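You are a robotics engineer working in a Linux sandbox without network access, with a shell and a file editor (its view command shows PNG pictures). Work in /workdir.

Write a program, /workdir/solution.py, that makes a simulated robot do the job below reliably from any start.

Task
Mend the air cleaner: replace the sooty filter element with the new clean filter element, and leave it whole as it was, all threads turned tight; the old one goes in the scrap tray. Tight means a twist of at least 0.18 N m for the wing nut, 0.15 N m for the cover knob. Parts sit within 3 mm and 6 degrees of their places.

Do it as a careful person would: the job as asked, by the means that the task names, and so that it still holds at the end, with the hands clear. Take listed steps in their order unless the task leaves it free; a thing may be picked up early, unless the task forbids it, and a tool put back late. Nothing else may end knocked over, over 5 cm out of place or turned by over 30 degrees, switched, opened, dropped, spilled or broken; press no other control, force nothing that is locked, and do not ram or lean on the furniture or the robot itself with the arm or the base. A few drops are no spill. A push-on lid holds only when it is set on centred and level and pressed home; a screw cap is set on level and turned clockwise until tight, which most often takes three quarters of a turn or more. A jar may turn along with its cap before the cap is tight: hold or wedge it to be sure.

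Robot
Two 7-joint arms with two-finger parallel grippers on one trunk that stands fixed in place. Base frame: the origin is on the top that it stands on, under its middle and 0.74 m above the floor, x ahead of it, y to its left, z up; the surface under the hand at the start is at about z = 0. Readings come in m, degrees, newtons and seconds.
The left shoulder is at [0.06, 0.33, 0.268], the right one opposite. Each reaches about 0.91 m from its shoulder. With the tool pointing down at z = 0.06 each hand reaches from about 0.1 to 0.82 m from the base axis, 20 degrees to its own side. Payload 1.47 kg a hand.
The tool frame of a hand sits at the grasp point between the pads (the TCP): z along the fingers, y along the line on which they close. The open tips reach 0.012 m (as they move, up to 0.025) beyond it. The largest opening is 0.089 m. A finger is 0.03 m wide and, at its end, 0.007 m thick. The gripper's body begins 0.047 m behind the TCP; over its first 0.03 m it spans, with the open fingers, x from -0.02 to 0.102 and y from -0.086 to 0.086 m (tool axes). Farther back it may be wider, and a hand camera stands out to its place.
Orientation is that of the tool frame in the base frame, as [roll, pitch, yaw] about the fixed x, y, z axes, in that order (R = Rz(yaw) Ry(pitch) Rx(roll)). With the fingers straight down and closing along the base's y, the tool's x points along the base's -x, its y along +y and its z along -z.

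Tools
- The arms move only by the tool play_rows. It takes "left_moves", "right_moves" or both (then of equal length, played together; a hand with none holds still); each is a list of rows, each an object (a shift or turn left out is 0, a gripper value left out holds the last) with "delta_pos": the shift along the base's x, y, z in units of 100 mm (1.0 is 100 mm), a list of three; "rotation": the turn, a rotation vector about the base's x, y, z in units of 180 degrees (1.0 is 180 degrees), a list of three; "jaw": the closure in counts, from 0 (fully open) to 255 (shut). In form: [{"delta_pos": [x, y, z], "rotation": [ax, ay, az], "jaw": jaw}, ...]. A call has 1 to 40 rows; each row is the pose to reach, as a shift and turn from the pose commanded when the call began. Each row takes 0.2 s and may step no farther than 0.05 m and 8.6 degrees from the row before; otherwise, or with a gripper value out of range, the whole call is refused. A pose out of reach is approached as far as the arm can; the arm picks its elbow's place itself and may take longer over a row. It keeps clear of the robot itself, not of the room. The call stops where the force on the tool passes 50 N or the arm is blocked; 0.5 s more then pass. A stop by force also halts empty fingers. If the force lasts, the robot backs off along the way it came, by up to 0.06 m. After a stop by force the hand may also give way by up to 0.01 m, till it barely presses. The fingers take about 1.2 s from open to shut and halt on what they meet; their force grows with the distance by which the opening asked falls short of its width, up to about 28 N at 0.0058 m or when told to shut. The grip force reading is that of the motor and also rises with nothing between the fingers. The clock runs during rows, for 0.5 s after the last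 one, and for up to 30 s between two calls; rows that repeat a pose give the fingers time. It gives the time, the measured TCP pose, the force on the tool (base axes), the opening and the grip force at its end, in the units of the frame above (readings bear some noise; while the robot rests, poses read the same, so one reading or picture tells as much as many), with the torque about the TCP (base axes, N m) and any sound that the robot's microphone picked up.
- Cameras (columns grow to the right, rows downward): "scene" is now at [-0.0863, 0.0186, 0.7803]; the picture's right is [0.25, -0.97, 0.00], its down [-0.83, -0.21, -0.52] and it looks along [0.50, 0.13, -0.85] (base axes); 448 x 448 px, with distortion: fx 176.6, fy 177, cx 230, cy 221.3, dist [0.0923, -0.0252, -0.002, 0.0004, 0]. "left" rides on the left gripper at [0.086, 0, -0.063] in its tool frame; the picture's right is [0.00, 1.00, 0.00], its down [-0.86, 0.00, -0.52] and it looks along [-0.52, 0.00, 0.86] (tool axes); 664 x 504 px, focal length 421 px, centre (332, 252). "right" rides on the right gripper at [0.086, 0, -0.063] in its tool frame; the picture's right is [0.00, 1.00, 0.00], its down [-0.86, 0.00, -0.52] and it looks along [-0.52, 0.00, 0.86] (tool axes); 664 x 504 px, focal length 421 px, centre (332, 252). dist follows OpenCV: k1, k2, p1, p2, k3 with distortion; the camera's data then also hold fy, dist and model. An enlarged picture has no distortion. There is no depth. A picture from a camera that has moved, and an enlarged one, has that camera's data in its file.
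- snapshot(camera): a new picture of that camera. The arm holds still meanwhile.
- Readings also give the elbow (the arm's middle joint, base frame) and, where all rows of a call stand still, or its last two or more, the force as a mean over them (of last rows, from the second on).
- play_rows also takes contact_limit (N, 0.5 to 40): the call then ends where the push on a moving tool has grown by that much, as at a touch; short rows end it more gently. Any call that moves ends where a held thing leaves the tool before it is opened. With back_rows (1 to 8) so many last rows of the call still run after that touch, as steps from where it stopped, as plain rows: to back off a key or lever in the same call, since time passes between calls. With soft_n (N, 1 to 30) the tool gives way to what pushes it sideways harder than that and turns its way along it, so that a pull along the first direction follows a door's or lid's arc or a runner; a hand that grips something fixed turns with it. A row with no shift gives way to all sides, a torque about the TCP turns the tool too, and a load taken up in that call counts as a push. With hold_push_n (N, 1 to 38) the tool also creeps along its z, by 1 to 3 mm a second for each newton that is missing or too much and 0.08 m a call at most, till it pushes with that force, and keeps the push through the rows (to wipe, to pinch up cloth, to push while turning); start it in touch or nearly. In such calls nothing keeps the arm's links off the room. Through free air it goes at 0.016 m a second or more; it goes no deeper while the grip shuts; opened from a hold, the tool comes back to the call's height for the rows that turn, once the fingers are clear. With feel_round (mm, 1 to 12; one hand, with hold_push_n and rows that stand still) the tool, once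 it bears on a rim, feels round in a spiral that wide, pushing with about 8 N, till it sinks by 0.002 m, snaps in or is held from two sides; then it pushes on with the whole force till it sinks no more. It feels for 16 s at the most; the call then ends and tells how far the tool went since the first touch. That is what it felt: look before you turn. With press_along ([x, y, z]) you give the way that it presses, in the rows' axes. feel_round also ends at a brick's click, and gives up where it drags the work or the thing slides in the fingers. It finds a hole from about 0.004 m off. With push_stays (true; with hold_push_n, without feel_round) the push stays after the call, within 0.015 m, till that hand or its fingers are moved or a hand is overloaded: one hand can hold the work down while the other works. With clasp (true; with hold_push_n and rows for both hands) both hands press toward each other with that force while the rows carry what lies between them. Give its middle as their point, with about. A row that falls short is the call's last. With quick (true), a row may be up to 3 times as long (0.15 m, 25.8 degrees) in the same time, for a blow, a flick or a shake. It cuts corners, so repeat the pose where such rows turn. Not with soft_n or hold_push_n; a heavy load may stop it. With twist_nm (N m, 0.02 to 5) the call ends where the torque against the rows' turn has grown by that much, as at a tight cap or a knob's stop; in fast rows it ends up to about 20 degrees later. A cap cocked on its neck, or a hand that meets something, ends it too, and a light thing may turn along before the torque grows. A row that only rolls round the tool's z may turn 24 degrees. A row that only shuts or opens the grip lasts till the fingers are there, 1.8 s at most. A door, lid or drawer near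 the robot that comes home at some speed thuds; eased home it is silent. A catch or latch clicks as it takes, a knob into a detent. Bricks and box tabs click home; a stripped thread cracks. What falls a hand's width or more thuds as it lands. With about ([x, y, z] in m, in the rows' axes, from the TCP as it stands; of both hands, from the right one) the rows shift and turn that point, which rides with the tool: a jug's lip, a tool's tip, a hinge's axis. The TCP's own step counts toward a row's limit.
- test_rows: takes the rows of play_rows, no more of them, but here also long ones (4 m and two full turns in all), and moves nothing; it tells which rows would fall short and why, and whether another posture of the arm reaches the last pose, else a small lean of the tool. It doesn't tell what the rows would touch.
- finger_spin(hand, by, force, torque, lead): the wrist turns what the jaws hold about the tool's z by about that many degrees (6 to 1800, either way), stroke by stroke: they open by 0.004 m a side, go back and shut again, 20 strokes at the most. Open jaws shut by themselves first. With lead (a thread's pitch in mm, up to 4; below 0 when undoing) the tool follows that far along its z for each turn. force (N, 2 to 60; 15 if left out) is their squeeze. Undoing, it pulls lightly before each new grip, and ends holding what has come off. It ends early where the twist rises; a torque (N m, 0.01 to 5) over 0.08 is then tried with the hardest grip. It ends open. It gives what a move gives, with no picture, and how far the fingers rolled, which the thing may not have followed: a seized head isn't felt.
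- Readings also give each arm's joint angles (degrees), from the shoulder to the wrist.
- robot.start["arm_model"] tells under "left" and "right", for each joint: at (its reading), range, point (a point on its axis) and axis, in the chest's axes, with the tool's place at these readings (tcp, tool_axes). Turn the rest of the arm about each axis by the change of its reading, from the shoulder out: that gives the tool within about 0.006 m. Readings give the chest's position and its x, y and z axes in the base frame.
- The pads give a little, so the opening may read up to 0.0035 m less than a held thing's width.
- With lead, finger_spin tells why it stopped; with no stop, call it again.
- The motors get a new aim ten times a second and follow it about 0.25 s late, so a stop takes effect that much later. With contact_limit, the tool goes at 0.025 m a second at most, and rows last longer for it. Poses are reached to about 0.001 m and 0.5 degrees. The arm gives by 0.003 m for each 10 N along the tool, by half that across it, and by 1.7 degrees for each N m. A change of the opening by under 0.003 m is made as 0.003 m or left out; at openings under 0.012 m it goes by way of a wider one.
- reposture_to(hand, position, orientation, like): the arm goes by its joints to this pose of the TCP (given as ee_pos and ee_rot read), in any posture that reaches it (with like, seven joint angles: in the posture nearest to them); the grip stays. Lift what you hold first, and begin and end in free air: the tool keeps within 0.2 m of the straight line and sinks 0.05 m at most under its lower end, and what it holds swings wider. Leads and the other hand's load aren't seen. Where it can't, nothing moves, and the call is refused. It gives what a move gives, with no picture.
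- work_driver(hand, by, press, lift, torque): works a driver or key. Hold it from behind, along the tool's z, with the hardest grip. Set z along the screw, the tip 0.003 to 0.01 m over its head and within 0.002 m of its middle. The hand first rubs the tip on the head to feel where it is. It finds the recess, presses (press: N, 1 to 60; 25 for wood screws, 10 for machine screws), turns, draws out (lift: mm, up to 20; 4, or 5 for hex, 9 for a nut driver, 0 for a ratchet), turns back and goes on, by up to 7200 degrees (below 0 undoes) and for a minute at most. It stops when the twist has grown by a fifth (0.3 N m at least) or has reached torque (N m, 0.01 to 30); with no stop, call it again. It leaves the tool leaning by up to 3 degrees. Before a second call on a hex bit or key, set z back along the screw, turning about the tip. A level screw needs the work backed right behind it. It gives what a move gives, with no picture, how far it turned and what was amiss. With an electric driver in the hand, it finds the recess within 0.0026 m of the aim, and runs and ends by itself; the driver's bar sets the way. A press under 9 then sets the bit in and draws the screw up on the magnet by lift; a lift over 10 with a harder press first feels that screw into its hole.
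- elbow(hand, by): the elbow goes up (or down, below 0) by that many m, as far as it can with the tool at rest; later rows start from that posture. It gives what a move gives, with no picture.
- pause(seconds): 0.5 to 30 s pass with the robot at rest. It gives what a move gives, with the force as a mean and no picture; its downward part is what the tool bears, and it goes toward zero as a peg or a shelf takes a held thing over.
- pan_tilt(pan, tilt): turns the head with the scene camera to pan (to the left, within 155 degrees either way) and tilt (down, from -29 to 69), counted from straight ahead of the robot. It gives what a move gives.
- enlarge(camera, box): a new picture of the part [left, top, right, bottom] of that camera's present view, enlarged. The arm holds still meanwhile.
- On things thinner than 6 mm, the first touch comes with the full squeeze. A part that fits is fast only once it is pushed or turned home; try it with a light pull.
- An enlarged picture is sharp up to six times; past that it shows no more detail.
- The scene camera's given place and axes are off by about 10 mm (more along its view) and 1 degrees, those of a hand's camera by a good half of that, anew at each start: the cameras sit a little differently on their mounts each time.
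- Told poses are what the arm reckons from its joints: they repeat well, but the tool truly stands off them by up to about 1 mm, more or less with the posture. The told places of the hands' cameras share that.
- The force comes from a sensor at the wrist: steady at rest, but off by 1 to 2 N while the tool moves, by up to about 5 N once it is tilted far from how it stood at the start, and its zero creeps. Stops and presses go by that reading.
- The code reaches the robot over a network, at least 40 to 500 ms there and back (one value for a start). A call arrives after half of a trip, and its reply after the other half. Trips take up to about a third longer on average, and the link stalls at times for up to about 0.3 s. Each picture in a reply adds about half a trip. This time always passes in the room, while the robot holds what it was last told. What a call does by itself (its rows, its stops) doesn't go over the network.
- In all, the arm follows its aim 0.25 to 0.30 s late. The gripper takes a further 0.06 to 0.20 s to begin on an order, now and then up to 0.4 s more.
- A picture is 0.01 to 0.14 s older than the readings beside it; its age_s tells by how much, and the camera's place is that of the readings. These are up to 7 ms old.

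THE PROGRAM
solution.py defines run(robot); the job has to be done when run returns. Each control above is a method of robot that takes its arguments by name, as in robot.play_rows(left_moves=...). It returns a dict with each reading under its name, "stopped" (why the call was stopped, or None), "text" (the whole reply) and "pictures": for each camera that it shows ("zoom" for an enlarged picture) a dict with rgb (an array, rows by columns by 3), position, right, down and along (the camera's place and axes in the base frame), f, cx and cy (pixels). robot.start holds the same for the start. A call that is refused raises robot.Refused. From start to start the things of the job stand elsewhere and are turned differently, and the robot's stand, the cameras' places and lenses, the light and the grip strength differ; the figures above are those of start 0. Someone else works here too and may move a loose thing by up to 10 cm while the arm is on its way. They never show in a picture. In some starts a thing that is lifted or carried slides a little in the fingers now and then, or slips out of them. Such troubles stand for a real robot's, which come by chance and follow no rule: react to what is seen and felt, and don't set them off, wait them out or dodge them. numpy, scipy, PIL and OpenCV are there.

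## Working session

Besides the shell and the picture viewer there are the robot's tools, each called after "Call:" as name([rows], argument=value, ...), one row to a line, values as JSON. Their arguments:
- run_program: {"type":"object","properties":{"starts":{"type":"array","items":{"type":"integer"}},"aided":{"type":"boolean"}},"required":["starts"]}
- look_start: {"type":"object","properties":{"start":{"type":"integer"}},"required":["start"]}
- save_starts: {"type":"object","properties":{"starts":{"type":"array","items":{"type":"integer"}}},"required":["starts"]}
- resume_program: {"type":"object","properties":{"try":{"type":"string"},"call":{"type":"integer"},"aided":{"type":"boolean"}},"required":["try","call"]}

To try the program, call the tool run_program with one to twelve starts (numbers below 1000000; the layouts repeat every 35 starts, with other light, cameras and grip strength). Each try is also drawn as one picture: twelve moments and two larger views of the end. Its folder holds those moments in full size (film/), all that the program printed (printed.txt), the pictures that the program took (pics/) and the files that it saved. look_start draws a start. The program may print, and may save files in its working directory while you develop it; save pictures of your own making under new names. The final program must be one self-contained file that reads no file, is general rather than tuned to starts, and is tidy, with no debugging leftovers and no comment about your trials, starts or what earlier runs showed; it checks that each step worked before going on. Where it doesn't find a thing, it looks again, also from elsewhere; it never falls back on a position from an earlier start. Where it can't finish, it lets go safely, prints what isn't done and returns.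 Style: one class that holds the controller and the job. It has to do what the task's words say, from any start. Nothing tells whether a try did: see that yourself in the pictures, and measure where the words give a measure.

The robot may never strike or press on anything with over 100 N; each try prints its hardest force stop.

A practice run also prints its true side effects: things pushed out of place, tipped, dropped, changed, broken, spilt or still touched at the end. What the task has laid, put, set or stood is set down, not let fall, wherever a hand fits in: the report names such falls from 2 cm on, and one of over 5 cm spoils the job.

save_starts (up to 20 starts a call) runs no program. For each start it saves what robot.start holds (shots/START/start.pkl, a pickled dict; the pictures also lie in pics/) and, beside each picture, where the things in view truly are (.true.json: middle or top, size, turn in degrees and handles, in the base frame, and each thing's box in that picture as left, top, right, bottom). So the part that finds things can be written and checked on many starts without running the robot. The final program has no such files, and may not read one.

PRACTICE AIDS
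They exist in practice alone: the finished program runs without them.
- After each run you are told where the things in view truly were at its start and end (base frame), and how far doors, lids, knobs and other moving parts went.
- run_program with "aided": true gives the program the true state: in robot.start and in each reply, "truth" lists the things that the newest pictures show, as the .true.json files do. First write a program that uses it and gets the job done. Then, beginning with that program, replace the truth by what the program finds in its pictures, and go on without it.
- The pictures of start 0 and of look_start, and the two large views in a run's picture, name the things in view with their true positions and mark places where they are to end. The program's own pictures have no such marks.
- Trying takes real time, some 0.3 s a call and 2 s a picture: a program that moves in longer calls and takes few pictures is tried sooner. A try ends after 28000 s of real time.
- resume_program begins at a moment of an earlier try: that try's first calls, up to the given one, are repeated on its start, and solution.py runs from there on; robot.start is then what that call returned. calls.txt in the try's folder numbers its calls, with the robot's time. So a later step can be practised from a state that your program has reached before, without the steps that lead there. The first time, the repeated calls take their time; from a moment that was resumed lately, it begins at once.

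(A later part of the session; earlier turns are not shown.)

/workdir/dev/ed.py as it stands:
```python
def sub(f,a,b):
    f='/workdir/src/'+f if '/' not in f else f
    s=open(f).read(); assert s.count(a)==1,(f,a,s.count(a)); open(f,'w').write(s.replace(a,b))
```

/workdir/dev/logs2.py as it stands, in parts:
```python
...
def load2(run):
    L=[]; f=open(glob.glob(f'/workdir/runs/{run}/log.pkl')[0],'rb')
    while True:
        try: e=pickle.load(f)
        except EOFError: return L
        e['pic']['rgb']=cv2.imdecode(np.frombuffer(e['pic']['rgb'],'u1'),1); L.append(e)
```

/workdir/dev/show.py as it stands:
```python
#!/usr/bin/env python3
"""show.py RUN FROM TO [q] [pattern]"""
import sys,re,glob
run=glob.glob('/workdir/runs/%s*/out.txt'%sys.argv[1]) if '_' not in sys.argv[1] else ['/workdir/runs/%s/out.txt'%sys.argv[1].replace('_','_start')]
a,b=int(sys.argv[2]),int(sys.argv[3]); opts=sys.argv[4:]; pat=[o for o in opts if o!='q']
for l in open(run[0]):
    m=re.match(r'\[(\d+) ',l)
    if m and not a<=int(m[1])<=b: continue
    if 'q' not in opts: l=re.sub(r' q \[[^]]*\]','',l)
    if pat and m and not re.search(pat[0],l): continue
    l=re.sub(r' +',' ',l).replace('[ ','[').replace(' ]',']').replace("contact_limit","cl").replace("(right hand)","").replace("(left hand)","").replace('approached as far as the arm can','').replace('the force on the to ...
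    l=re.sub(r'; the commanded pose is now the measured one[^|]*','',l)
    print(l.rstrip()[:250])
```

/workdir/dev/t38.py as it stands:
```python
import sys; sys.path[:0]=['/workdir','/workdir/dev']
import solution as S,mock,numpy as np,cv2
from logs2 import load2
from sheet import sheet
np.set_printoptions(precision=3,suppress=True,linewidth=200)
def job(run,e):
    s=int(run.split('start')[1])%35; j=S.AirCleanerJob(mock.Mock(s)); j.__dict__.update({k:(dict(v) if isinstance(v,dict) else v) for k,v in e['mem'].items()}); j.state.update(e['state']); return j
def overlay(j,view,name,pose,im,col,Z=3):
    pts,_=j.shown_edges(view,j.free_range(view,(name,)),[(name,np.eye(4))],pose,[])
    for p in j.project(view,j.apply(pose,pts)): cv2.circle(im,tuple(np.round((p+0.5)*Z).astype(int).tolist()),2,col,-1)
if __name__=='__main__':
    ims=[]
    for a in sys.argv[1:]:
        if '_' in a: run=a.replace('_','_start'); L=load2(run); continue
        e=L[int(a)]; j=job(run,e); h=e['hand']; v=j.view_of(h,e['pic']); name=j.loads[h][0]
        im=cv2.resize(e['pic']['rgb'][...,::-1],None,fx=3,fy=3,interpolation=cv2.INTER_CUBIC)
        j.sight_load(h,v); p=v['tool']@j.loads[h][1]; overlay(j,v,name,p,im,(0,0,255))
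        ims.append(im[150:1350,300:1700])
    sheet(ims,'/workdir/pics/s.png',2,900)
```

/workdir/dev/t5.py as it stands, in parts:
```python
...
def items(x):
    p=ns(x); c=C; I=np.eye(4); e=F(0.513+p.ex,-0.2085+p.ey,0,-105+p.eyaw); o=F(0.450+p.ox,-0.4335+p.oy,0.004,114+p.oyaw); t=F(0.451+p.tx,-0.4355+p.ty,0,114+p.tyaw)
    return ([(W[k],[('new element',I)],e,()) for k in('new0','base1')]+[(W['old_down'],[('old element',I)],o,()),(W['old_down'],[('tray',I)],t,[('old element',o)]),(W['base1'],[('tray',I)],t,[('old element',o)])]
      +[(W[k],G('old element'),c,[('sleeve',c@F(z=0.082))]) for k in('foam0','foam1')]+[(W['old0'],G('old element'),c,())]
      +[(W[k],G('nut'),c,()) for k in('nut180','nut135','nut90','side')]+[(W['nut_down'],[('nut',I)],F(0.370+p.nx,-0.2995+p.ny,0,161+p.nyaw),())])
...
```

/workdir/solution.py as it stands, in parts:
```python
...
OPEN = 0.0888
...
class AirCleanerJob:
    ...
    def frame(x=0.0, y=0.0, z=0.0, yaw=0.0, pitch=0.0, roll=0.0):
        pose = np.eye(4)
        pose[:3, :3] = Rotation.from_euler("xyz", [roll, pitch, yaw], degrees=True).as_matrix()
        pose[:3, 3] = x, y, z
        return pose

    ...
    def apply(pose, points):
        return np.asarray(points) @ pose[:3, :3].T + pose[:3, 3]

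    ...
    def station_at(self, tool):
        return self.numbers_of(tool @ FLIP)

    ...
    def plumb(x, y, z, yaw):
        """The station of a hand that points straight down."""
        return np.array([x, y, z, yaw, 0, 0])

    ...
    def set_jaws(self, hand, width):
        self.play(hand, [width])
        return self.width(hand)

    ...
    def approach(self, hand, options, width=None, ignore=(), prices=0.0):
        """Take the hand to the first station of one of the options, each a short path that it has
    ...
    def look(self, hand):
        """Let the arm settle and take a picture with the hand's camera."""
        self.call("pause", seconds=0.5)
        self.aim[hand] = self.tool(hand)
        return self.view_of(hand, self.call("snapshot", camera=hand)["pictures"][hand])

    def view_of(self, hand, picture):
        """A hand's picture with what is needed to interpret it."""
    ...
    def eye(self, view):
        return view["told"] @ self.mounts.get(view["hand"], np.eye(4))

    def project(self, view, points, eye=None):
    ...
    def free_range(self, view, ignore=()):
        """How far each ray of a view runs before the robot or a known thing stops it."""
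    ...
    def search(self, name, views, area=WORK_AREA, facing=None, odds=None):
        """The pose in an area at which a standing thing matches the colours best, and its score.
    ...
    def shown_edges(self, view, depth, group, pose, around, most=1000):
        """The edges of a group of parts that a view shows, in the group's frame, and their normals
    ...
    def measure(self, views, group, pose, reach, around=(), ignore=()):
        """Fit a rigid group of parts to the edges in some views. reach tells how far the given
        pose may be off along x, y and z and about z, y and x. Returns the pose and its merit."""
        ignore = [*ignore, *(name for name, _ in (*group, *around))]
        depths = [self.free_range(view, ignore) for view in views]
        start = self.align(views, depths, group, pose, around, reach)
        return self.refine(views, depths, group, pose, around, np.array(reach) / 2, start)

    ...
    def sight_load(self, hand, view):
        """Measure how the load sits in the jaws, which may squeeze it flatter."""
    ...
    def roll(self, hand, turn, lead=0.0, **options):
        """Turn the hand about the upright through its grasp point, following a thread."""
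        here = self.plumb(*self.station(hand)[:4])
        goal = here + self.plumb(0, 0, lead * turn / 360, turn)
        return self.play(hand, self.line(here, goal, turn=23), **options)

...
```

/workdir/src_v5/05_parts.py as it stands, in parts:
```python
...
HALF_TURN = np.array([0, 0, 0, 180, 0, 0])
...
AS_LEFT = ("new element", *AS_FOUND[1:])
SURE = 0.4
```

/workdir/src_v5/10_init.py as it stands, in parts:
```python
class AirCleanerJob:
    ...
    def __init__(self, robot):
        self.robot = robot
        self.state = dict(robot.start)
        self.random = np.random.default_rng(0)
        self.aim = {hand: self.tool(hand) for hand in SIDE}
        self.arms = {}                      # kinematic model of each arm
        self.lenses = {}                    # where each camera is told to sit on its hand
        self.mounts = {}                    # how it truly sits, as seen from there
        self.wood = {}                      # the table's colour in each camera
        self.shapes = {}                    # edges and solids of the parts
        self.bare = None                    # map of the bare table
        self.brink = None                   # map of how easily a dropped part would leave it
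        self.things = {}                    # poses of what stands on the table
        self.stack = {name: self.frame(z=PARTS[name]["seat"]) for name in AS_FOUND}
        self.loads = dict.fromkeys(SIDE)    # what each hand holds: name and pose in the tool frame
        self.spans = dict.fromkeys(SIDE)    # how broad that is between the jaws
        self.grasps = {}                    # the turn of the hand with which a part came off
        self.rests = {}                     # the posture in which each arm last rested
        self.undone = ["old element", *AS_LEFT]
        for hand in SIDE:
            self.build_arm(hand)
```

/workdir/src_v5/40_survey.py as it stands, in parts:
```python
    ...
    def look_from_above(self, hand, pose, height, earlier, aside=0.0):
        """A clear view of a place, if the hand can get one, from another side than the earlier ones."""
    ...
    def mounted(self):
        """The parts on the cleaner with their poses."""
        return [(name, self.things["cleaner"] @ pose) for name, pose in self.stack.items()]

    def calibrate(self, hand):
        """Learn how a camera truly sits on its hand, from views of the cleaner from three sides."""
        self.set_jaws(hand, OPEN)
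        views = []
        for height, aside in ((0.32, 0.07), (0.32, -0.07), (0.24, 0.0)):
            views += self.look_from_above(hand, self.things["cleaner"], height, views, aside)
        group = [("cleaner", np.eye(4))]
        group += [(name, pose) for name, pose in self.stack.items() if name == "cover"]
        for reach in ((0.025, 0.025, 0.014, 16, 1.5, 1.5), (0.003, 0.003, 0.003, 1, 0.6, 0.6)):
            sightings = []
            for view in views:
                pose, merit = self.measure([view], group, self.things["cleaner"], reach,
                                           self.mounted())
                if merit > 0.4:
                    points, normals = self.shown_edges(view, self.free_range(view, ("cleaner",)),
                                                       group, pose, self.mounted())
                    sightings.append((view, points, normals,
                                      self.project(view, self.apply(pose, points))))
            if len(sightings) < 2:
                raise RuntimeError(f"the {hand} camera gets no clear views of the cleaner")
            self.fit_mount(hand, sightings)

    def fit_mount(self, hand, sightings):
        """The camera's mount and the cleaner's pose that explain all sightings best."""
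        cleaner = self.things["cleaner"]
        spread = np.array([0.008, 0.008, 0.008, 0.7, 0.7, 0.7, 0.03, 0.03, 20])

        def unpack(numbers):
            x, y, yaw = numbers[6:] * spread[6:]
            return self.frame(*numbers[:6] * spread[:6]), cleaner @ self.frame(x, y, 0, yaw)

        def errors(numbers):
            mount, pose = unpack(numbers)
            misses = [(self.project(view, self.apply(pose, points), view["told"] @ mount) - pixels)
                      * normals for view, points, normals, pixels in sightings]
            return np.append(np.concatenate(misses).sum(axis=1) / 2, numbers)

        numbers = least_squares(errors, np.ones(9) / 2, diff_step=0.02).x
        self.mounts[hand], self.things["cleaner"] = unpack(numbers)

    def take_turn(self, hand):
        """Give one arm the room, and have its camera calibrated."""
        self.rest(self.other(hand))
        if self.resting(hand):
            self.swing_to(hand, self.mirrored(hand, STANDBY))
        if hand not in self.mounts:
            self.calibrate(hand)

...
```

```bash
cd /workdir; python3 - <<'E'
import sys; sys.path.insert(0,'/workdir/dev')
from ed import sub
s=open('/workdir/src/40_survey.py').read()
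a=s.index('    def calibrate(self, hand):'); b=s.index('    def take_turn(self, hand):')
new='''    def calibrate(self, hand):
        """Learn how a camera truly sits on its hand, from views of the cleaner from three sides
        and from two right over it, half a turn apart."""
        self.set_jaws(hand, OPEN)
        views = []
        for height, aside in ((0.32, 0.07), (0.32, -0.07), (0.24, 0.0)):
            views += self.look_from_above(hand, self.things["cleaner"], height, views, aside)
        for reach in (COARSE, FINE):
            self.sightings[hand] = []
            if self.refine_mount(hand, views, reach) < 2:
                raise RuntimeError(f"the {hand} camera gets no clear views of the cleaner")
        over = [self.plumb(*self.things["cleaner"][:2, 3], 0.24, yaw) for yaw in range(0, 360, 15)]
        if self.approach(hand, [(station, station + HALF_TURN) for station in over]) is not None:
            views = [self.look(hand)]
            self.roll(hand, 180)
            self.refine_mount(hand, [*views, self.look(hand)])

    def refine_mount(self, hand, views, reach=FINE):
        """Add what these views show of the cleaner to the camera's sightings, and tell their count."""
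        group = [("cleaner", np.eye(4))]
        group += [(name, pose) for name, pose in self.stack.items() if name == "cover" and reach == COARSE]
        for view in views:
            pose, merit = self.measure([view], group, self.things["cleaner"], reach, self.mounted())
            if merit > SURE:
                points, normals = self.shown_edges(view, self.free_range(view, ("cleaner",)),
                                                   group, pose, self.mounted(), 250)
                camera = {key: view[key] for key in ("told", "focal", "middle", "dist", "rays")}
                self.sightings[hand].append((camera, points, normals,
                                             self.project(view, self.apply(pose, points))))
        if len(self.sightings[hand]) > 1:
            self.fit_mount(hand)
        return len(self.sightings[hand])

    def fit_mount(self, hand):
        """The camera's mount and the cleaner's pose that explain all sightings best."""
        cleaner = self.things["cleaner"]
        spread = np.array([0.008, 0.008, 0.008, 0.7, 0.7, 0.7, 0.03, 0.03, 20])

        def unpack(numbers):
            x, y, yaw = numbers[6:] * spread[6:]
            return self.frame(*numbers[:6] * spread[:6]), cleaner @ self.frame(x, y, 0, yaw)

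        def errors(numbers):
            mount, pose = unpack(numbers)
            misses = [(self.project(camera, self.apply(pose, points), camera["told"] @ mount) - pixels)
                      * normals for camera, points, normals, pixels in self.sightings[hand]]
            return np.append(np.concatenate(misses).sum(axis=1), numbers)

        numbers = least_squares(errors, np.ones(9) / 2, diff_step=0.02).x
        self.mounts[hand], self.things["cleaner"] = unpack(numbers)

'''
open('/workdir/src/40_survey.py','w').write(s[:a]+new+s[b:])
sub('05_parts.py','SURE = 0.4\n','''SURE = 0.4
# How far the cleaner may be off before and after a camera has been calibrated.
COARSE = (0.025, 0.025, 0.014, 16, 1.5, 1.5)
FINE = (0.004, 0.004, 0.003, 1, 0.6, 0.6)
''')
sub('10_init.py','''        self.wood = {}  ''','''        self.sightings = {}                 # what each camera has seen of the cleaner
        self.wood = {}  ''')
E
dev/build.sh
cat > dev/t42.py <<'E'
import sys,re,glob,pickle,time; sys.path[:0]=['/workdir','/workdir/dev']
import solution as S,mock,numpy as np,cv2
from logs2 import load2
from t38 import job
np.set_printoptions(precision=1,suppress=True,linewidth=200)
TRUE={'new element':'clean filter element','old element':'sooty filter element','sleeve':'foam sleeve','plate':'filter plate','nut':'wing nut','cover':'filter cover','knob':'cover knob'}
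def replay(run,out):
    L=load2(run); lines=open(f'/workdir/runs/{run}/out.txt').read().split('\n')
    kind={}
    for i,l in enumerate(lines):
        m=re.search(r'look (\d+) ',l)
        if m:
            n=l.split()[0]; k=[x for x in lines[i+1:i+9] if x.startswith(n+' ') and 'measure cleaner' in x]; kind[int(m[1])]=len(k)
    c0=next(np.array(t['centre'][:2]) for e in L for t in e['truth'] or [] if t['name']=='filter cover' and 'centre' in t); c0=np.round(c0/0.005)*0.005
    mounts={}; sight={}
    for i,e in enumerate(L):
        h=e['hand']
        if kind[i]>=4 and h not in mounts:
            j=job(run,e); j.sightings=sight; j.mounts=mounts; V=[]
            for k in (i-2,i-1,i):
                if L[k]['hand']==h and L[k]['mem']['bare'] is not None and h not in L[k]['mem']['mounts']: jj=job(run,L[k]); V.append(jj.view_of(h,L[k]['pic']))
            for reach in (S.COARSE,S.FINE):
                sight[h]=[]; j.refine_mount(h,V,reach)
        elif kind[i]==1 and h in mounts:
            j=job(run,e); v=j.view_of(h,e['pic']); ld=j.loads[h]; res=[]
            T={t['name']:t for t in e['truth'] or [] if 'centre' in t}
            for new in (0,1):
                j=job(run,e); v=j.view_of(h,e['pic'])
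                if new:
                    j.sightings=sight; j.mounts=mounts
                    if not ld: j.refine_mount(h,[v])
                le=[np.nan]*3
                if ld:
                    j.sight_load(h,v); p=v['tool']@j.loads[h][1]; t=T.get(TRUE[ld[0]])
                    if t: le=(j.apply(p,(0,0,t['size'][2]/2))-t['centre'])*1000
                pose,m=j.measure([v],[("cleaner",np.eye(4))],j.things["cleaner"],(0.004,0.004,0.002,0.6,0,0),j.mounted()+v["held"])
                err=np.append(pose[:2,3]-c0,pose[2,3])*1000; R=j.frame(yaw=j.station_at(v['tool'])[3])[:3,:3]
                res.append((err,err@R,(np.array(le)-np.append(err[:2],0))@R,m))
            out.append((run,i,h,ld and ld[0],res))
            print(run[-3:],i,h[0],'yaw %4.0f z %.2f'%tuple(j.station_at(v['tool'])[[3,2]]),'old',res[0][0],'new',res[1][0],'m %.2f'%m,*((ld[0],res[0][2],res[1][2]) if ld else ()),flush=True)
if __name__=='__main__':
    out=[]
    for r in sys.argv[2:]: replay(r.split('/')[-1],out)
    pickle.dump(out,open(sys.argv[1],'wb'))
E
cd dev; (OMP_NUM_THREADS=1 timeout 500 python3 t42.py /tmp/a.pkl 035_start114 > /tmp/a.txt 2>&1 &) ; OMP_NUM_THREADS=1 timeout 500 python3 t42.py /tmp/b.pkl 035_start126 > /tmp/b.txt 2>&1; sleep 5; cat /tmp/a.txt /tmp/b.txt
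```

```text
114 15 l yaw  150 z 0.24 old [ 0.6  2.6 -1.1] new [-1.   0.7  0.1] m 0.92
114 18 l yaw  -46 z 0.30 old [-2.4 -0.4 -0.8] new [-0.5  0.6 -1. ] m 0.67
114 40 l yaw  105 z 0.24 old [ 2.3  1.  -1. ] new [-0.2  0.8  0.1] m 0.89
114 46 l yaw  165 z 0.24 old [-0.   2.5 -1.3] new [-0.8  0.2  0.1] m 0.90
114 47 l yaw  105 z 0.24 old [ 2.3  1.  -1.2] new [-0.2  0.5  0. ] m 0.89
114 48 l yaw -135 z 0.24 old [-2.5  1.4 -0.9] new [-0.6 -0.4  0.4] m 0.86
114 49 l yaw  165 z 0.24 old [ 0.   2.5 -1.2] new [-0.6  0.1  0.2] m 0.90
114 50 l yaw  105 z 0.24 old [ 2.3  0.8 -1. ] new [-0.2  0.2  0.1] m 0.87
114 51 l yaw -135 z 0.24 old [-2.2  1.3 -0.9] new [-0.2 -0.4  0.3] m 0.87
114 52 r yaw   15 z 0.24 old [-0.1  0.1 -0.8] new [-0.2 -0.2 -0.4] m 0.91
114 53 l yaw -105 z 0.24 old [-2.7  0.  -1.3] new [-0.1 -0.3  0.1] m 0.86
114 54 l yaw  165 z 0.24 old [-0.2  2.5 -1.3] new [-0.6  0.1  0. ] m 0.90
114 55 l yaw  105 z 0.24 old [ 2.1  0.7 -1.2] new [-0.3 -0.  -0. ] m 0.89
114 56 r yaw   15 z 0.24 old [-0.  -0.1 -0.8] new [-0.2 -0.3 -0.4] m 0.91
114 57 l yaw -105 z 0.24 old [-3.   0.1 -1.6] new [-0.2 -0.2 -0. ] m 0.63
114 58 l yaw  165 z 0.24 old [-0.1  2.3 -1.2] new [-0.5 -0.1  0.2] m 0.86
114 59 l yaw  105 z 0.24 old [ 2.3  1.1 -1.2] new [-0.1  0.2 -0. ] m 0.66
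114 60 r yaw  105 z 0.24 old [-0.8 -0.  -1.3] new [-0.4 -0.2 -0.7] m 0.68
114 61 r yaw   45 z 0.24 old [-0.4  0.  -0.9] new [-0.4 -0.3 -0.3] m 0.70
114 62 r yaw  -15 z 0.24 old [-0.1 -0.  -1.2] new [-0.4 -0.2 -0.4] m 0.83
114 63 l yaw -135 z 0.24 old [-2.4  1.4 -1. ] new [-0.3 -0.1  0.3] m 0.72
114 64 l yaw  165 z 0.24 old [-0.3  2.4 -1.2] new [-0.7 -0.   0.2] m 0.85
114 65 l yaw  105 z 0.24 old [ 2.   1.  -1.2] new [-0.3  0.1 -0.1] m 0.66
114 66 r yaw   30 z 0.24 old [-0.1  0.2 -0.9] new [-0.2 -0.1 -0.2] m 0.81
114 67 r yaw  105 z 0.24 old [-0.4  0.1 -1.1] new [-0.2 -0.1 -0.3] m 0.68
114 68 r yaw  -45 z 0.24 old [ 0.2 -0.1 -1.3] new [-0.1 -0.1 -0.6] m 0.77
126 15 r yaw   45 z 0.24 old [ 2.6 -1.8 -0.9] new [ 0.3 -0.1  0. ] m 0.86
126 18 r yaw  134 z 0.30 old [ 1.8  1.1 -0.4] new [ 0.3 -0.1 -0. ] m 0.93
126 21 r yaw  -15 z 0.24 old [ 1.  -3.3 -0.9] new [ 0.7 -0.9 -0.4] m 0.90
126 22 r yaw  -15 z 0.24 old [ 1.  -3.2 -1. ] new [ 0.6 -0.9 -0.5] m 0.88
126 23 r yaw   45 z 0.24 old [ 3.1 -1.9 -0.8] new [ 0.6 -0.9 -0.5] m 0.88
126 24 r yaw   45 z 0.24 old [ 2.8 -1.6 -0.9] new [ 0.4 -0.7 -0.5] m 0.91
126 25 r yaw  -15 z 0.24 old [ 1.1 -3.2 -0.8] new [ 0.7 -0.8 -0.3] m 0.89
126 28 r yaw  133 z 0.24 old [ 1.6  1.6 -0.7] new [ 0.6 -0.6 -0.5] m 0.88
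126 31 r yaw   89 z 0.26 old [ 2.8  1.  -0.9] new [ 0.5  0.1 -0.5] m 0.89
126 34 r yaw   89 z 0.27 old [ 3.1  1.  -0.8] new [ 0.7  0.2 -0.3] m 0.85
126 38 r yaw   89 z 0.27 old [ 3.1  0.9 -0.6] new [0.6 0.  0. ] m 0.91 new element [ 0.9  0.1 -1.7] [-0.4  0.6 -1. ]
126 39 r yaw   88 z 0.23 old [ 2.9  1.  -0.9] new [ 0.4 -0.  -0.2] m 0.86
126 41 r yaw   88 z 0.26 old [ 3.1  1.1 -0.7] new [ 0.4  0.2 -0.1] m 0.82 sleeve [ 1.1 -0.3 -0.6] [-0.1  0.1  0.1]
126 42 r yaw   88 z 0.23 old [ 2.9  1.  -0.9] new [ 0.3 -0.1 -0.2] m 0.91
126 44 r yaw  133 z 0.24 old [ 1.3  1.8 -0.7] new [ 0.3 -0.6 -0.4] m 0.90 plate [ 1.5  0.1 -1.8] [ 0.3  0.6 -1.1]
126 45 r yaw  134 z 0.23 old [ 1.5  1.9 -0.7] new [ 0.5 -0.6 -0.3] m 0.87
126 47 r yaw  134 z 0.24 old [ 1.6  2.  -0.7] new [ 0.6 -0.4 -0.5] m 0.90 nut [ 0.5  0.4 -1.5] [0.4 0.6 0.3]
126 48 r yaw   72 z 0.23 old [ 3.1 -0.  -0.9] new [ 0.4 -0.3 -0.4] m 0.90
126 50 r yaw  -46 z 0.30 old [-0.3 -2.7 -0.1] new [ 0.9 -0.8  0. ] m 0.87 cover [ 0.5 -0.8 -0.5] [-1.1 -0.   0.4]
126 51 r yaw  -47 z 0.23 old [-0.2 -2.8 -0.7] new [ 0.7 -0.5 -0.4] m 0.87
126 53 r yaw  164 z 0.24 old [ 0.3  2.  -1.2] new [ 0.6 -0.5 -0.3] m 0.88 knob [-0.6  0.1 -2.6] [-1.4  0.6 -1.4]
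126 54 r yaw  122 z 0.26 old [ 2.2  1.4 -0.4] new [ 0.7 -0.5 -0.2] m 0.93
```

```bash
cd /workdir/dev; cp ../solution.py /tmp/sol_cal.py; mkdir -p /tmp/cal; cp ../solution.py /tmp/cal/solution.py; sed "s#sys.path\[:0\]=\['/workdir','/workdir/dev'\]#sys.path[:0]=['/tmp/cal','/workdir/dev']#" t42.py > /tmp/cal/t42.py; cd /tmp/cal; (OMP_NUM_THREADS=1 nohup python3 t42.py /tmp/a.pkl /workdir/runs/035_start* > /tmp/a.txt 2>&1 &) ; (OMP_NUM_THREADS=1 nohup python3 t42.py /tmp/b.pkl /workdir/runs/034_start* > /tmp/b.txt 2>&1 &); cd /workdir; python3 dev/show.py 035_120 270 420 | grep -v "measure .* shift.*merit 0\.[0-3]" | cut -c1-200 | head -150
```

```text
[270 545 934] play r 3 [0.0494 -0.1693 0.2603 89.9] w 0.04 0.0 F [0.1 0.2 -0.1] Tz 0.0
[270 545 934] approach right 2 -> 0 28.9s
[271 546 936] play r 1 [0.0494 -0.1694 0.2606 89.7] w 0.0748 0.0 F [0. 0. 0.] Tz -0.01
[273 547 938] look 27 right [0.0494 -0.1694 0.2606 89.7 0. -0.1]
[273 547 938] measure cleaner shift [0.5 -2. -0.7 0. 0. 0.] merit 0.80 err [-109.8 -228.4 -0. 43.7] 0.4s
[273 547 939] measure sleeve shift [0.1 -0. 0.3 -0. 0.3 -0.2] merit 0.93 err [1.2 0.9 0.3 -0.4] 0.6s
[273 547 939] LINE UP right sleeve (array([0.051, -0.169, 0.131, 89.606, 0. , 0.]), 'span 0.0560 price 0.0 after 0')
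[274 549 940] play r 1 [0.0507 -0.1694 0.2616 89.7] w 0.0748 0.0 F [-0.1 0. -0.3] Tz -0.01
[275 550 941] play r 2 [0.0513 -0.1694 0.2157 89.7] w 0.0748 0.0 F [0. -0.1 -0.1] Tz -0.01
[276 554 945] play r 17 {'cl': 6} [0.0513 -0.1696 0.132 89.6] w 0.0748 0.1 F [0.1 0. -0.1] Tz -0.01
[277 556 948] play r 1 [0.0512 -0.1695 0.1322 89.7] w 0.056 12.8 F [-0.1 0.2 0.2] Tz -0.01
[278 559 953] play r 13 [0.0513 -0.1698 0.2617 89.6] w 0.056 13.1 F [-0.1 -0.2 -0.2] Tz 0.0
[278 559 953] TAKE right sleeve True
[279 563 962] play r 12 [0.1998 0.23 0.2618 89.7] w 0.056 13.1 F [0.3 -0.1 0.4] Tz -0.02
[280 563 965] play r 1 [0.1999 0.2298 0.2596 89.7] w 0.056 13.2 F [0.1 -0.1 -0.2] Tz -0.02
[280 563 965] approach right 48 -> 34 12.6s
[282 564 974] look 28 right [0.1999 0.2298 0.2597 89.7 0. 0.]
[282 564 978] measure sleeve shift [1.4 -1.2 -0.5 0.2 0.6 -0.] merit 0.85 err [1.1 1.9 0.2 -0.1] 4.1s
[282 564 978] SET DOWN sleeve tilt 0 [0.199 0.229 0.05 89.801 -0.566 0.002]
[283 569 984] play r 1 [0.1989 0.2283 0.2596 90.2] w 0.056 13.4 F [0. -0.2 -0.2] Tz -0.01
[284 571 991] play r 5 [0.1987 0.2279 0.0834 90.2] w 0.056 12.8 F [0. -0.1 0.] Tz 0.0
[285 574 998] play r 8 {'cl': 4} [0.1991 0.2284 0.0555 90.2] w 0.056 12.9 F [0. 0. 0.] Tz -0.01
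[286 575 1008] play r 6 {'cl': 3} [0.1992 0.2285 0.0496 90.1] w 0.056 13.3 F [0.1 -0.3 1.] Tz -0.01 stopped in row 6 : TOUCH; the commanded pose now lies on the row's line, as far along as the tool go
[287 577 1014] play r 1 [0.1992 0.2285 0.0496 90.2] w 0.0756 0.0 F [0.1 -0.1 0.1] Tz -0.01
[288 578 1021] play r 5 [0.199 0.228 0.1102 90.2] w 0.0756 0.2 F [-0.1 0. -0.1] Tz -0.01
[289 579 1024] play r 1 [0.1982 0.228 0.1299 90.2] w 0.0756 0.0 F [0. 0. 0.4] Tz -0.03
[289 579 1024] SET DOWN -> True
[291 580 1030] look 29 right [0.1985 0.2281 0.1296 90.2 0. 0.]
[291 580 1031] measure sleeve shift [-0.6 -0.3 0.1 0.1 0. 0.] merit 0.95 err [0.3 1.4 0.1 0.1] 0.8s
[292 580 1037] test every row is in reach
[293 583 1040] play r 1 [0.1991 0.2284 0.1401 90.2] w 0.0756 0.0 F [0.3 -0.2 -0.1] Tz -0.01
[294 588 1054] play r 18 [0.1929 -0.4417 0.1401 54.] w 0.0756 0.0 F [1.6 1.2 0.2] Tz -0.07
[294 588 1054] approach right 14 -> 3 22.0s
[295 590 1060] play r 1 [0.1927 -0.4418 0.141 54.] w 0.0584 0.0 F [1.6 1.2 0.3] Tz -0.07
[297 591 1069] look 30 right [0.1927 -0.4418 0.141 54. 40.2 0.]
[297 591 1070] measure new element shift [3.7 -10.5 -1.8 5.5 0. 0.] merit 0.87 err [1.3 -0.4 -1.8 -0.5] 1.2s
[297 591 1070] LINE UP right new element (array([0.2 , -0.444, 0.06 , 59.469, 40. , -0.]), 'span 0.0400 price 3.3 after 0')
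[298 593 1075] play r 1 [0.1987 -0.4435 0.1398 59.3] w 0.0584 0.1 F [1.6 1.3 0.4] Tz -0.07
[299 594 1077] play r 1 [0.1987 -0.4437 0.1046 59.4] w 0.0584 0.1 F [1.8 1.4 0.4] Tz -0.09
[300 597 1084] play r 9 {'cl': 6} [0.1985 -0.4436 0.0592 59.4] w 0.0584 0.0 F [1.8 1.1 0.1] Tz -0.09
[301 598 1088] play r 1 [0.1983 -0.4435 0.0591 59.4] w 0.0 21.7 F [1.8 1. 0.1] Tz -0.1
[304 602 1097] play r 1 [0.1984 -0.4435 0.0591 59.4] w 0.0588 0.1 F [1.6 1.1 0.1] Tz -0.09
[305 604 1101] play r 5 [0.1989 -0.4435 0.119 59.4] w 0.0588 0.0 F [1.7 1. 0.] Tz -0.11
[306 605 1104] play r 1 [0.1985 -0.4434 0.139 59.5] w 0.0588 0.0 F [1. 0.8 0.3] Tz -0.06
[306 605 1104] TAKE right new element False
[307 607 1110] play r 6 [0.1992 -0.4437 0.3696 59.5] w 0.0588 0.0 F [1.7 1.1 0.] Tz -0.1
[308 609 1113] play r 6 [0.1989 -0.4436 0.3694 59.4] w 0.0588 0.0 F [-0.2 0. 0.1] Tz -0.01
[309 613 1126] repo r 0 [0.3397 -0.6404 0.46 -25.] w 0.0588 0.1 F [0.3 0. -0.3] Tz -0.02
[310 616 1134] repo l 0 [0.1802 0.6201 0.4395 60.1] w 0.0888 0.1 F [0.7 -0.3 0.1] Tz 0.01
[311 617 1136] play l 1 [0.1803 0.6201 0.4397 60.1] w 0.0888 0.2 F [1. -0.6 -0.3] Tz 0.0
[312 623 1153] play l 4 [0.1891 0.6703 0.4925 33.] w 0.0888 0.0 F [0.7 -0.2 -0.1] Tz -0.02
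[313 628 1163] play l 22 [0.285 -0.1129 0.4601 -2.2] w 0.0888 0.1 F [0.9 0.1 0.2] Tz 0.0
[314 630 1166] play l 4 [0.1905 -0.1686 0.3997 -30.] w 0.0888 0.0 F [1.2 -0.1 -0.7] Tz 0.0
[314 630 1166] approach left 48 -> 47 29.5s
[316 631 1172] look 31 left [0.1901 -0.1688 0.3997 -30. 0. -0.1]
[317 631 1174] test every row is in reach
[318 635 1183] play l 16 [-0.0099 -0.1236 0.4001 -150.1] w 0.0888 0.1 F [0.7 -0.4 -0.2] Tz 0.0
[318 635 1183] approach left 48 -> 29 10.8s
[320 636 1188] look 32 left [-0.01 -0.1237 0.4001 -150. 0. 0.1]
[321 646 1206] repo l 0 [0.0513 -0.0494 0.3698 90.1] w 0.0888 0.1 F [0.5 -0.2 -0.3] Tz 0.0
[322 646 1207] test every row is in reach
[323 648 1208] play l 4 [0.0515 -0.0491 0.2396 90.1] w 0.0888 0.1 F [0.9 0. -0.1] Tz 0.01
[323 648 1208] approach left 48 -> 14 20.0s
[325 649 1210] look 33 left [0.0515 -0.0492 0.2401 90.1 0.1 -0.1]
[325 649 1213] measure cleaner shift [-3.6 -3.1 8.3 0.1 0.3 -0.5] merit 0.78 err [-107.2 -231.8 0. 43.7] 2.6s
[325 649 1216] measure cleaner shift [-1.2 4.8 7.8 0.1 -0.1 0.2] merit 0.69 err [-114.4 -229.7 0. 43.7] 3.3s
[325 649 1221] measure cleaner shift [3.2 0. 6.7 0.1 -0.6 -0.3] merit 0.71 err [-110. -225.6 0. 43.8] 3.7s
[325 649 1221] measure cleaner shift [-0. -0.5 0.6 0. 0. -0.2] merit 0.79 err [-110.5 -228.5 0. 43.5] 0.2s
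[325 649 1222] measure cleaner shift [0.1 0. 0.5 -0. -0.1 -0.1] merit 0.68 err [-110.9 -228.5 0. 43.5] 0.4s
[325 649 1222] measure cleaner shift [0.2 -0.1 -0.2 0. -0.2 -0.1] merit 0.70 err [-110.8 -228.5 -0. 43.5] 0.3s
[326 649 1237] test every row is in reach
[327 659 1243] play l 5 [0.0837 -0.0961 0.3968 53.5] w 0.0888 0.0 F [0.9 -0.2 -0.1] Tz 0.0
[328 662 1249] play l 11 [0.3206 -0.3622 0.2122 42.] w 0.0888 0.1 F [-0.3 0.7 -0.1] Tz 0.07
[329 664 1252] play l 5 [0.1998 -0.444 0.1406 59.4] w 0.0888 0.1 F [-0.5 0.6 -0.7] Tz 0.06
[329 664 1252] approach left 14 -> 3 30.3s
[330 666 1254] play l 1 [0.1997 -0.444 0.1405 59.4] w 0.058 0.0 F [-0.3 0.8 -0.7] Tz 0.06
[332 667 1259] look 34 left [0.1997 -0.444 0.1405 59.4 39.7 0.2]
[332 667 1260] FIND new element
[332 667 1268] approach left 48 -> None 7.6s
[332 667 1268] search new element 0 [0.1743 -0.5668 0. 0.] 0.11 err [29.3 -58.8 0. -57.] 0.1s
[332 667 1273] approach left 48 -> None 4.5s
[332 667 1273] search new element 0 [0.1743 -0.5668 0. 0.] 0.11 err [29.3 -58.8 0. -57.] 0.0s
[332 667 1273] search new element 0 [0.1743 -0.5668 0. 0.] 0.11 err [29.3 -58.8 0. -57.] 0.0s
[333 680 1297] play r 4 [0.3084 -0.5803 0.4634 -56.6] w 0.0588 0.0 F [0.2 0.2 -0.1] Tz -0.01
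[334 684 1304] play r 14 [0.5524 -0.1588 0.4603 -12.1] w 0.0588 0.0 F [0.2 -0.1 0.5] Tz -0.01
[335 685 1306] play r 2 [0.5199 -0.1402 0.4795 -10.] w 0.0588 0.0 F [0.4 0.2 -0.6] Tz -0.01
[337 686 1309] look 35 right [0.5199 -0.1406 0.4797 -10. 0.1 0.1]
[337 686 1310] search new element 1 [0.1455 -0.5045 0. 54.] 0.26 err [0.5 3.5 0. -3.] 0.6s
[337 686 1311] search new element 1 [0.1455 -0.5045 0. 54.] 0.26 err [0.5 3.5 0. -3.] 0.4s
[338 690 1313] repo r 0 [0.3389 -0.6405 0.4594 -60.] w 0.0588 0.1 F [0.4 0. -0.1] Tz -0.02
[338 690 1323] approach left 48 -> None 9.8s
[339 697 1336] play r 4 [0.2996 -0.5501 0.4605 -40.1] w 0.0588 0.0 F [0.1 -0.1 -0.1] Tz -0.02
[340 697 1340] test every row is in reach
[341 699 1341] play r 2 [0.2497 -0.5641 0.46 -30.2] w 0.0588 0.1 F [0.4 0.4 -0.1] Tz -0.02
[342 701 1342] play r 8 [0.2493 -0.5634 0.1599 -29.9] w 0.0588 0.1 F [0.2 0.1 0.] Tz 0.0
[342 701 1342] approach right 48 -> 46 5.7s
[344 702 1344] look 36 right [0.2493 -0.5637 0.1604 -29.9 0.1 0.]
[345 709 1358] play r 6 [0.25 -0.5642 0.37 -29.8] w 0.0588 0.1 F [0.3 0.1 -0.2] Tz -0.02
[346 710 1359] play r 2 [0.25 -0.5643 0.3696 -29.9] w 0.0588 0.2 F [0.4 0.1 -0.2] Tz -0.01
[347 712 1361] play r 3 [0.2497 -0.5641 0.4597 -29.9] w 0.0588 0.0 F [0.3 0.1 -0.3] Tz -0.02
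[348 713 1362] play r 2 [0.3 -0.5517 0.4601 -40.4] w 0.0588 0.1 F [0.5 0. 0.4] Tz -0.01
[349 713 1377] test every row is in reach
[350 718 1379] play r 1 [0.3061 -0.5544 0.4623 -40.2] w 0.0588 0.2 F [0.2 0.2 0.] Tz -0.02
[351 720 1380] play r 6 [0.1724 -0.5212 0.469 1.2] w 0.0588 0.1 F [0.3 -0.1 -0.2] Tz -0.02
[352 722 1381] play r 6 [0.1761 -0.505 0.2395 0.1] w 0.0588 0.0 F [0.4 -0.1 0.1] Tz -0.01
[352 722 1381] approach right 48 -> 1 36.4s
[354 723 1383] look 37 right [0.1761 -0.5049 0.24 0.1 -0.2 0.1]
[354 723 1384] measure new element shift [-2.7 -2.9 0. 2.8 0. 0.] merit 0.83 err [1.2 -0.4 0. -0.2] 0.5s
[354 723 1386] measure new element shift [2.2 -0.8 0.1 3.2 0. 0.2] merit 0.82 err [1.2 -0.4 0.1 -0.2] 0.3s
[354 723 1391] measure new element shift [1.4 -0. -0.1 3.6 -0.6 -0.8] merit 0.82 err [1.2 -0.4 0.1 -0.3] 0.6s
[354 723 1401] measure new element shift [0.1 0.1 0. -0.1 -0.2 0.2] merit 0.83 err [1.2 -0.4 0.1 -0.3] 2.0s
[354 723 1404] measure new element shift [0.1 0.1 0. -0.1 -0.2 0.2] merit 0.83 err [1.2 -0.4 0.1 -0.3] 1.7s
[354 723 1406] MADE OUT new element [0.1462 -0.5084 0.024] yaw 57 tilt 0 merit 0.83 TRUE [0.145, -0.508, 0.024] yaw 57.0 tilt 0
[354 723 1406] FOUND new element [0.146 -0.508 0. 56.752 0. 0.]
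[354 723 1411] approach left 14 -> None 5.0s
[354 723 1411] LINE UP left new element None
[354 723 1411] TAKE left new element False
[355 747 1431] play r 4 [0.1757 -0.5048 0.3705 0.2] w 0.0588 0.1 F [0.2 -0.4 0.] Tz -0.03
[356 748 1431] play r 2 [0.1757 -0.5051 0.37 0.1] w 0.0588 0.1 F [0.1 -0.3 -0.2] Tz -0.02
[357 750 1436] play r 3 [0.1657 -0.4933 0.4606 0.6] w 0.0588 0.1 F [0.1 -0.3 -0.1] Tz -0.02
[358 752 1438] play r 6 [0.2789 -0.5515 0.4575 -39.3] w 0.0588 0.1 F [0.2 0.4 0.1] Tz -0.01
[359 753 1439] play r 1 [0.2995 -0.5511 0.4595 -40.3] w 0.0588 0.0 F [0.4 -0.1 -0.4] Tz -0.02
[360 757 1447] play r 1 [0.2991 -0.5515 0.4583 -40.2] w 0.0588 0.1 F [0.3 -0.2 0.] Tz -0.01
[361 758 1449] play r 4 [0.1786 -0.6171 0.4606 -59.7] w 0.0588 0.1 F [0.4 -0.4 -0.2] Tz -0.02
[362 759 1450] play r 1 [0.1794 -0.6207 0.4396 -60.2] w 0.0588 0.1 F [0.2 0. -0.1] Tz -0.01
[362 759 1471] approach right 2 -> None 57.3s
[362 759 1471] LINE UP right old element None
[362 759 1471] TAKE right old element False
[362 759 1497] approach right 2 -> None 24.5s
[362 759 1497] LINE UP right old element None
[362 759 1497] TAKE right old element False
[363 781 1513] repo r 0 [0.3401 -0.6401 0.4603 -60.1] w 0.0588 0.1 F [-0.2 -0.1 0.2] Tz -0.02
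[364 788 1522] play l 8 [0.2413 -0.3558 0.4069 63.6] w 0.058 0.1 F [-0.2 0.5 -0.7] Tz 0.03
[365 794 1527] play l 28 [0.308 0.3876 0.3735 -24.5] w 0.058 0.1 F [1.1 -0.6 -0.1] Tz 0.0
[366 796 1528] play l 5 [0.3802 0.4004 0.4595 10.2] w 0.058 0.0 F [0.8 -0.4 -0.4] Tz -0.02
[367 797 1529] repo l 0 [0.3799 0.4001 0.4595 10.] w 0.058 0.0 F [0.9 -0.3 -0.5] Tz 0.0
[368 797 1536] test every row is in reach
[369 800 1538] play l 4 [0.3528 0.3058 0.5682 14.3] w 0.058 0.1 F [1.2 -0.4 -0.5] Tz 0.0
[370 804 1541] play l 15 [0.077 -0.178 0.4558 81.] w 0.058 0.0 F [1.5 -0.3 -1.3] Tz 0.0
[371 806 1542] play l 5 [0.0505 -0.169 0.2674 89.4] w 0.058 0.0 F [0.9 -0.7 -0.3] Tz 0.01
[371 806 1542] approach left 2 -> 0 29.1s
[372 807 1543] play l 1 [0.0504 -0.1694 0.2677 89.4] w 0.058 0.0 F [1.4 -0.5 -0.4] Tz 0.01
[374 808 1545] look 38 left [0.0504 -0.1694 0.2677 89.4 0.1 0.1]
[374 808 1545] measure cleaner shift [-1.1 -1.3 -0.6 -0. 0. 0.] merit 0.77 err [-109.6 -229.6 -0. 43.4] 0.2s
[374 808 1545] measure old element shift [-0.4 -0.7 -1.1 -0.2 0.7 -0.2] merit 0.82 err [1. -0.7 -1.1 -0.8] 0.3s
[374 808 1545] LINE UP left old element (array([0.052, -0.171, 0.133, 89.228, 0. , 0.]), 'span 0.0400 price 0.0 after 0')
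[375 809 1546] play l 1 [0.0517 -0.1705 0.2675 89.4] w 0.058 0.0 F [0.8 -0.4 -0.4] Tz 0.0
[376 810 1547] play l 2 [0.052 -0.1705 0.2148 89.4] w 0.058 0.0 F [1.1 -0.5 -0.5] Tz 0.0
[377 814 1550] play l 17 {'cl': 6} [0.052 -0.1712 0.1327 89.4] w 0.058 0.0 F [1.3 -0.6 -0.2] Tz 0.01
[378 816 1551] play l 1 [0.0504 -0.1712 0.133 89.3] w 0.04 27.5 F [-1.1 -0.8 -0.1] Tz 0.03
```

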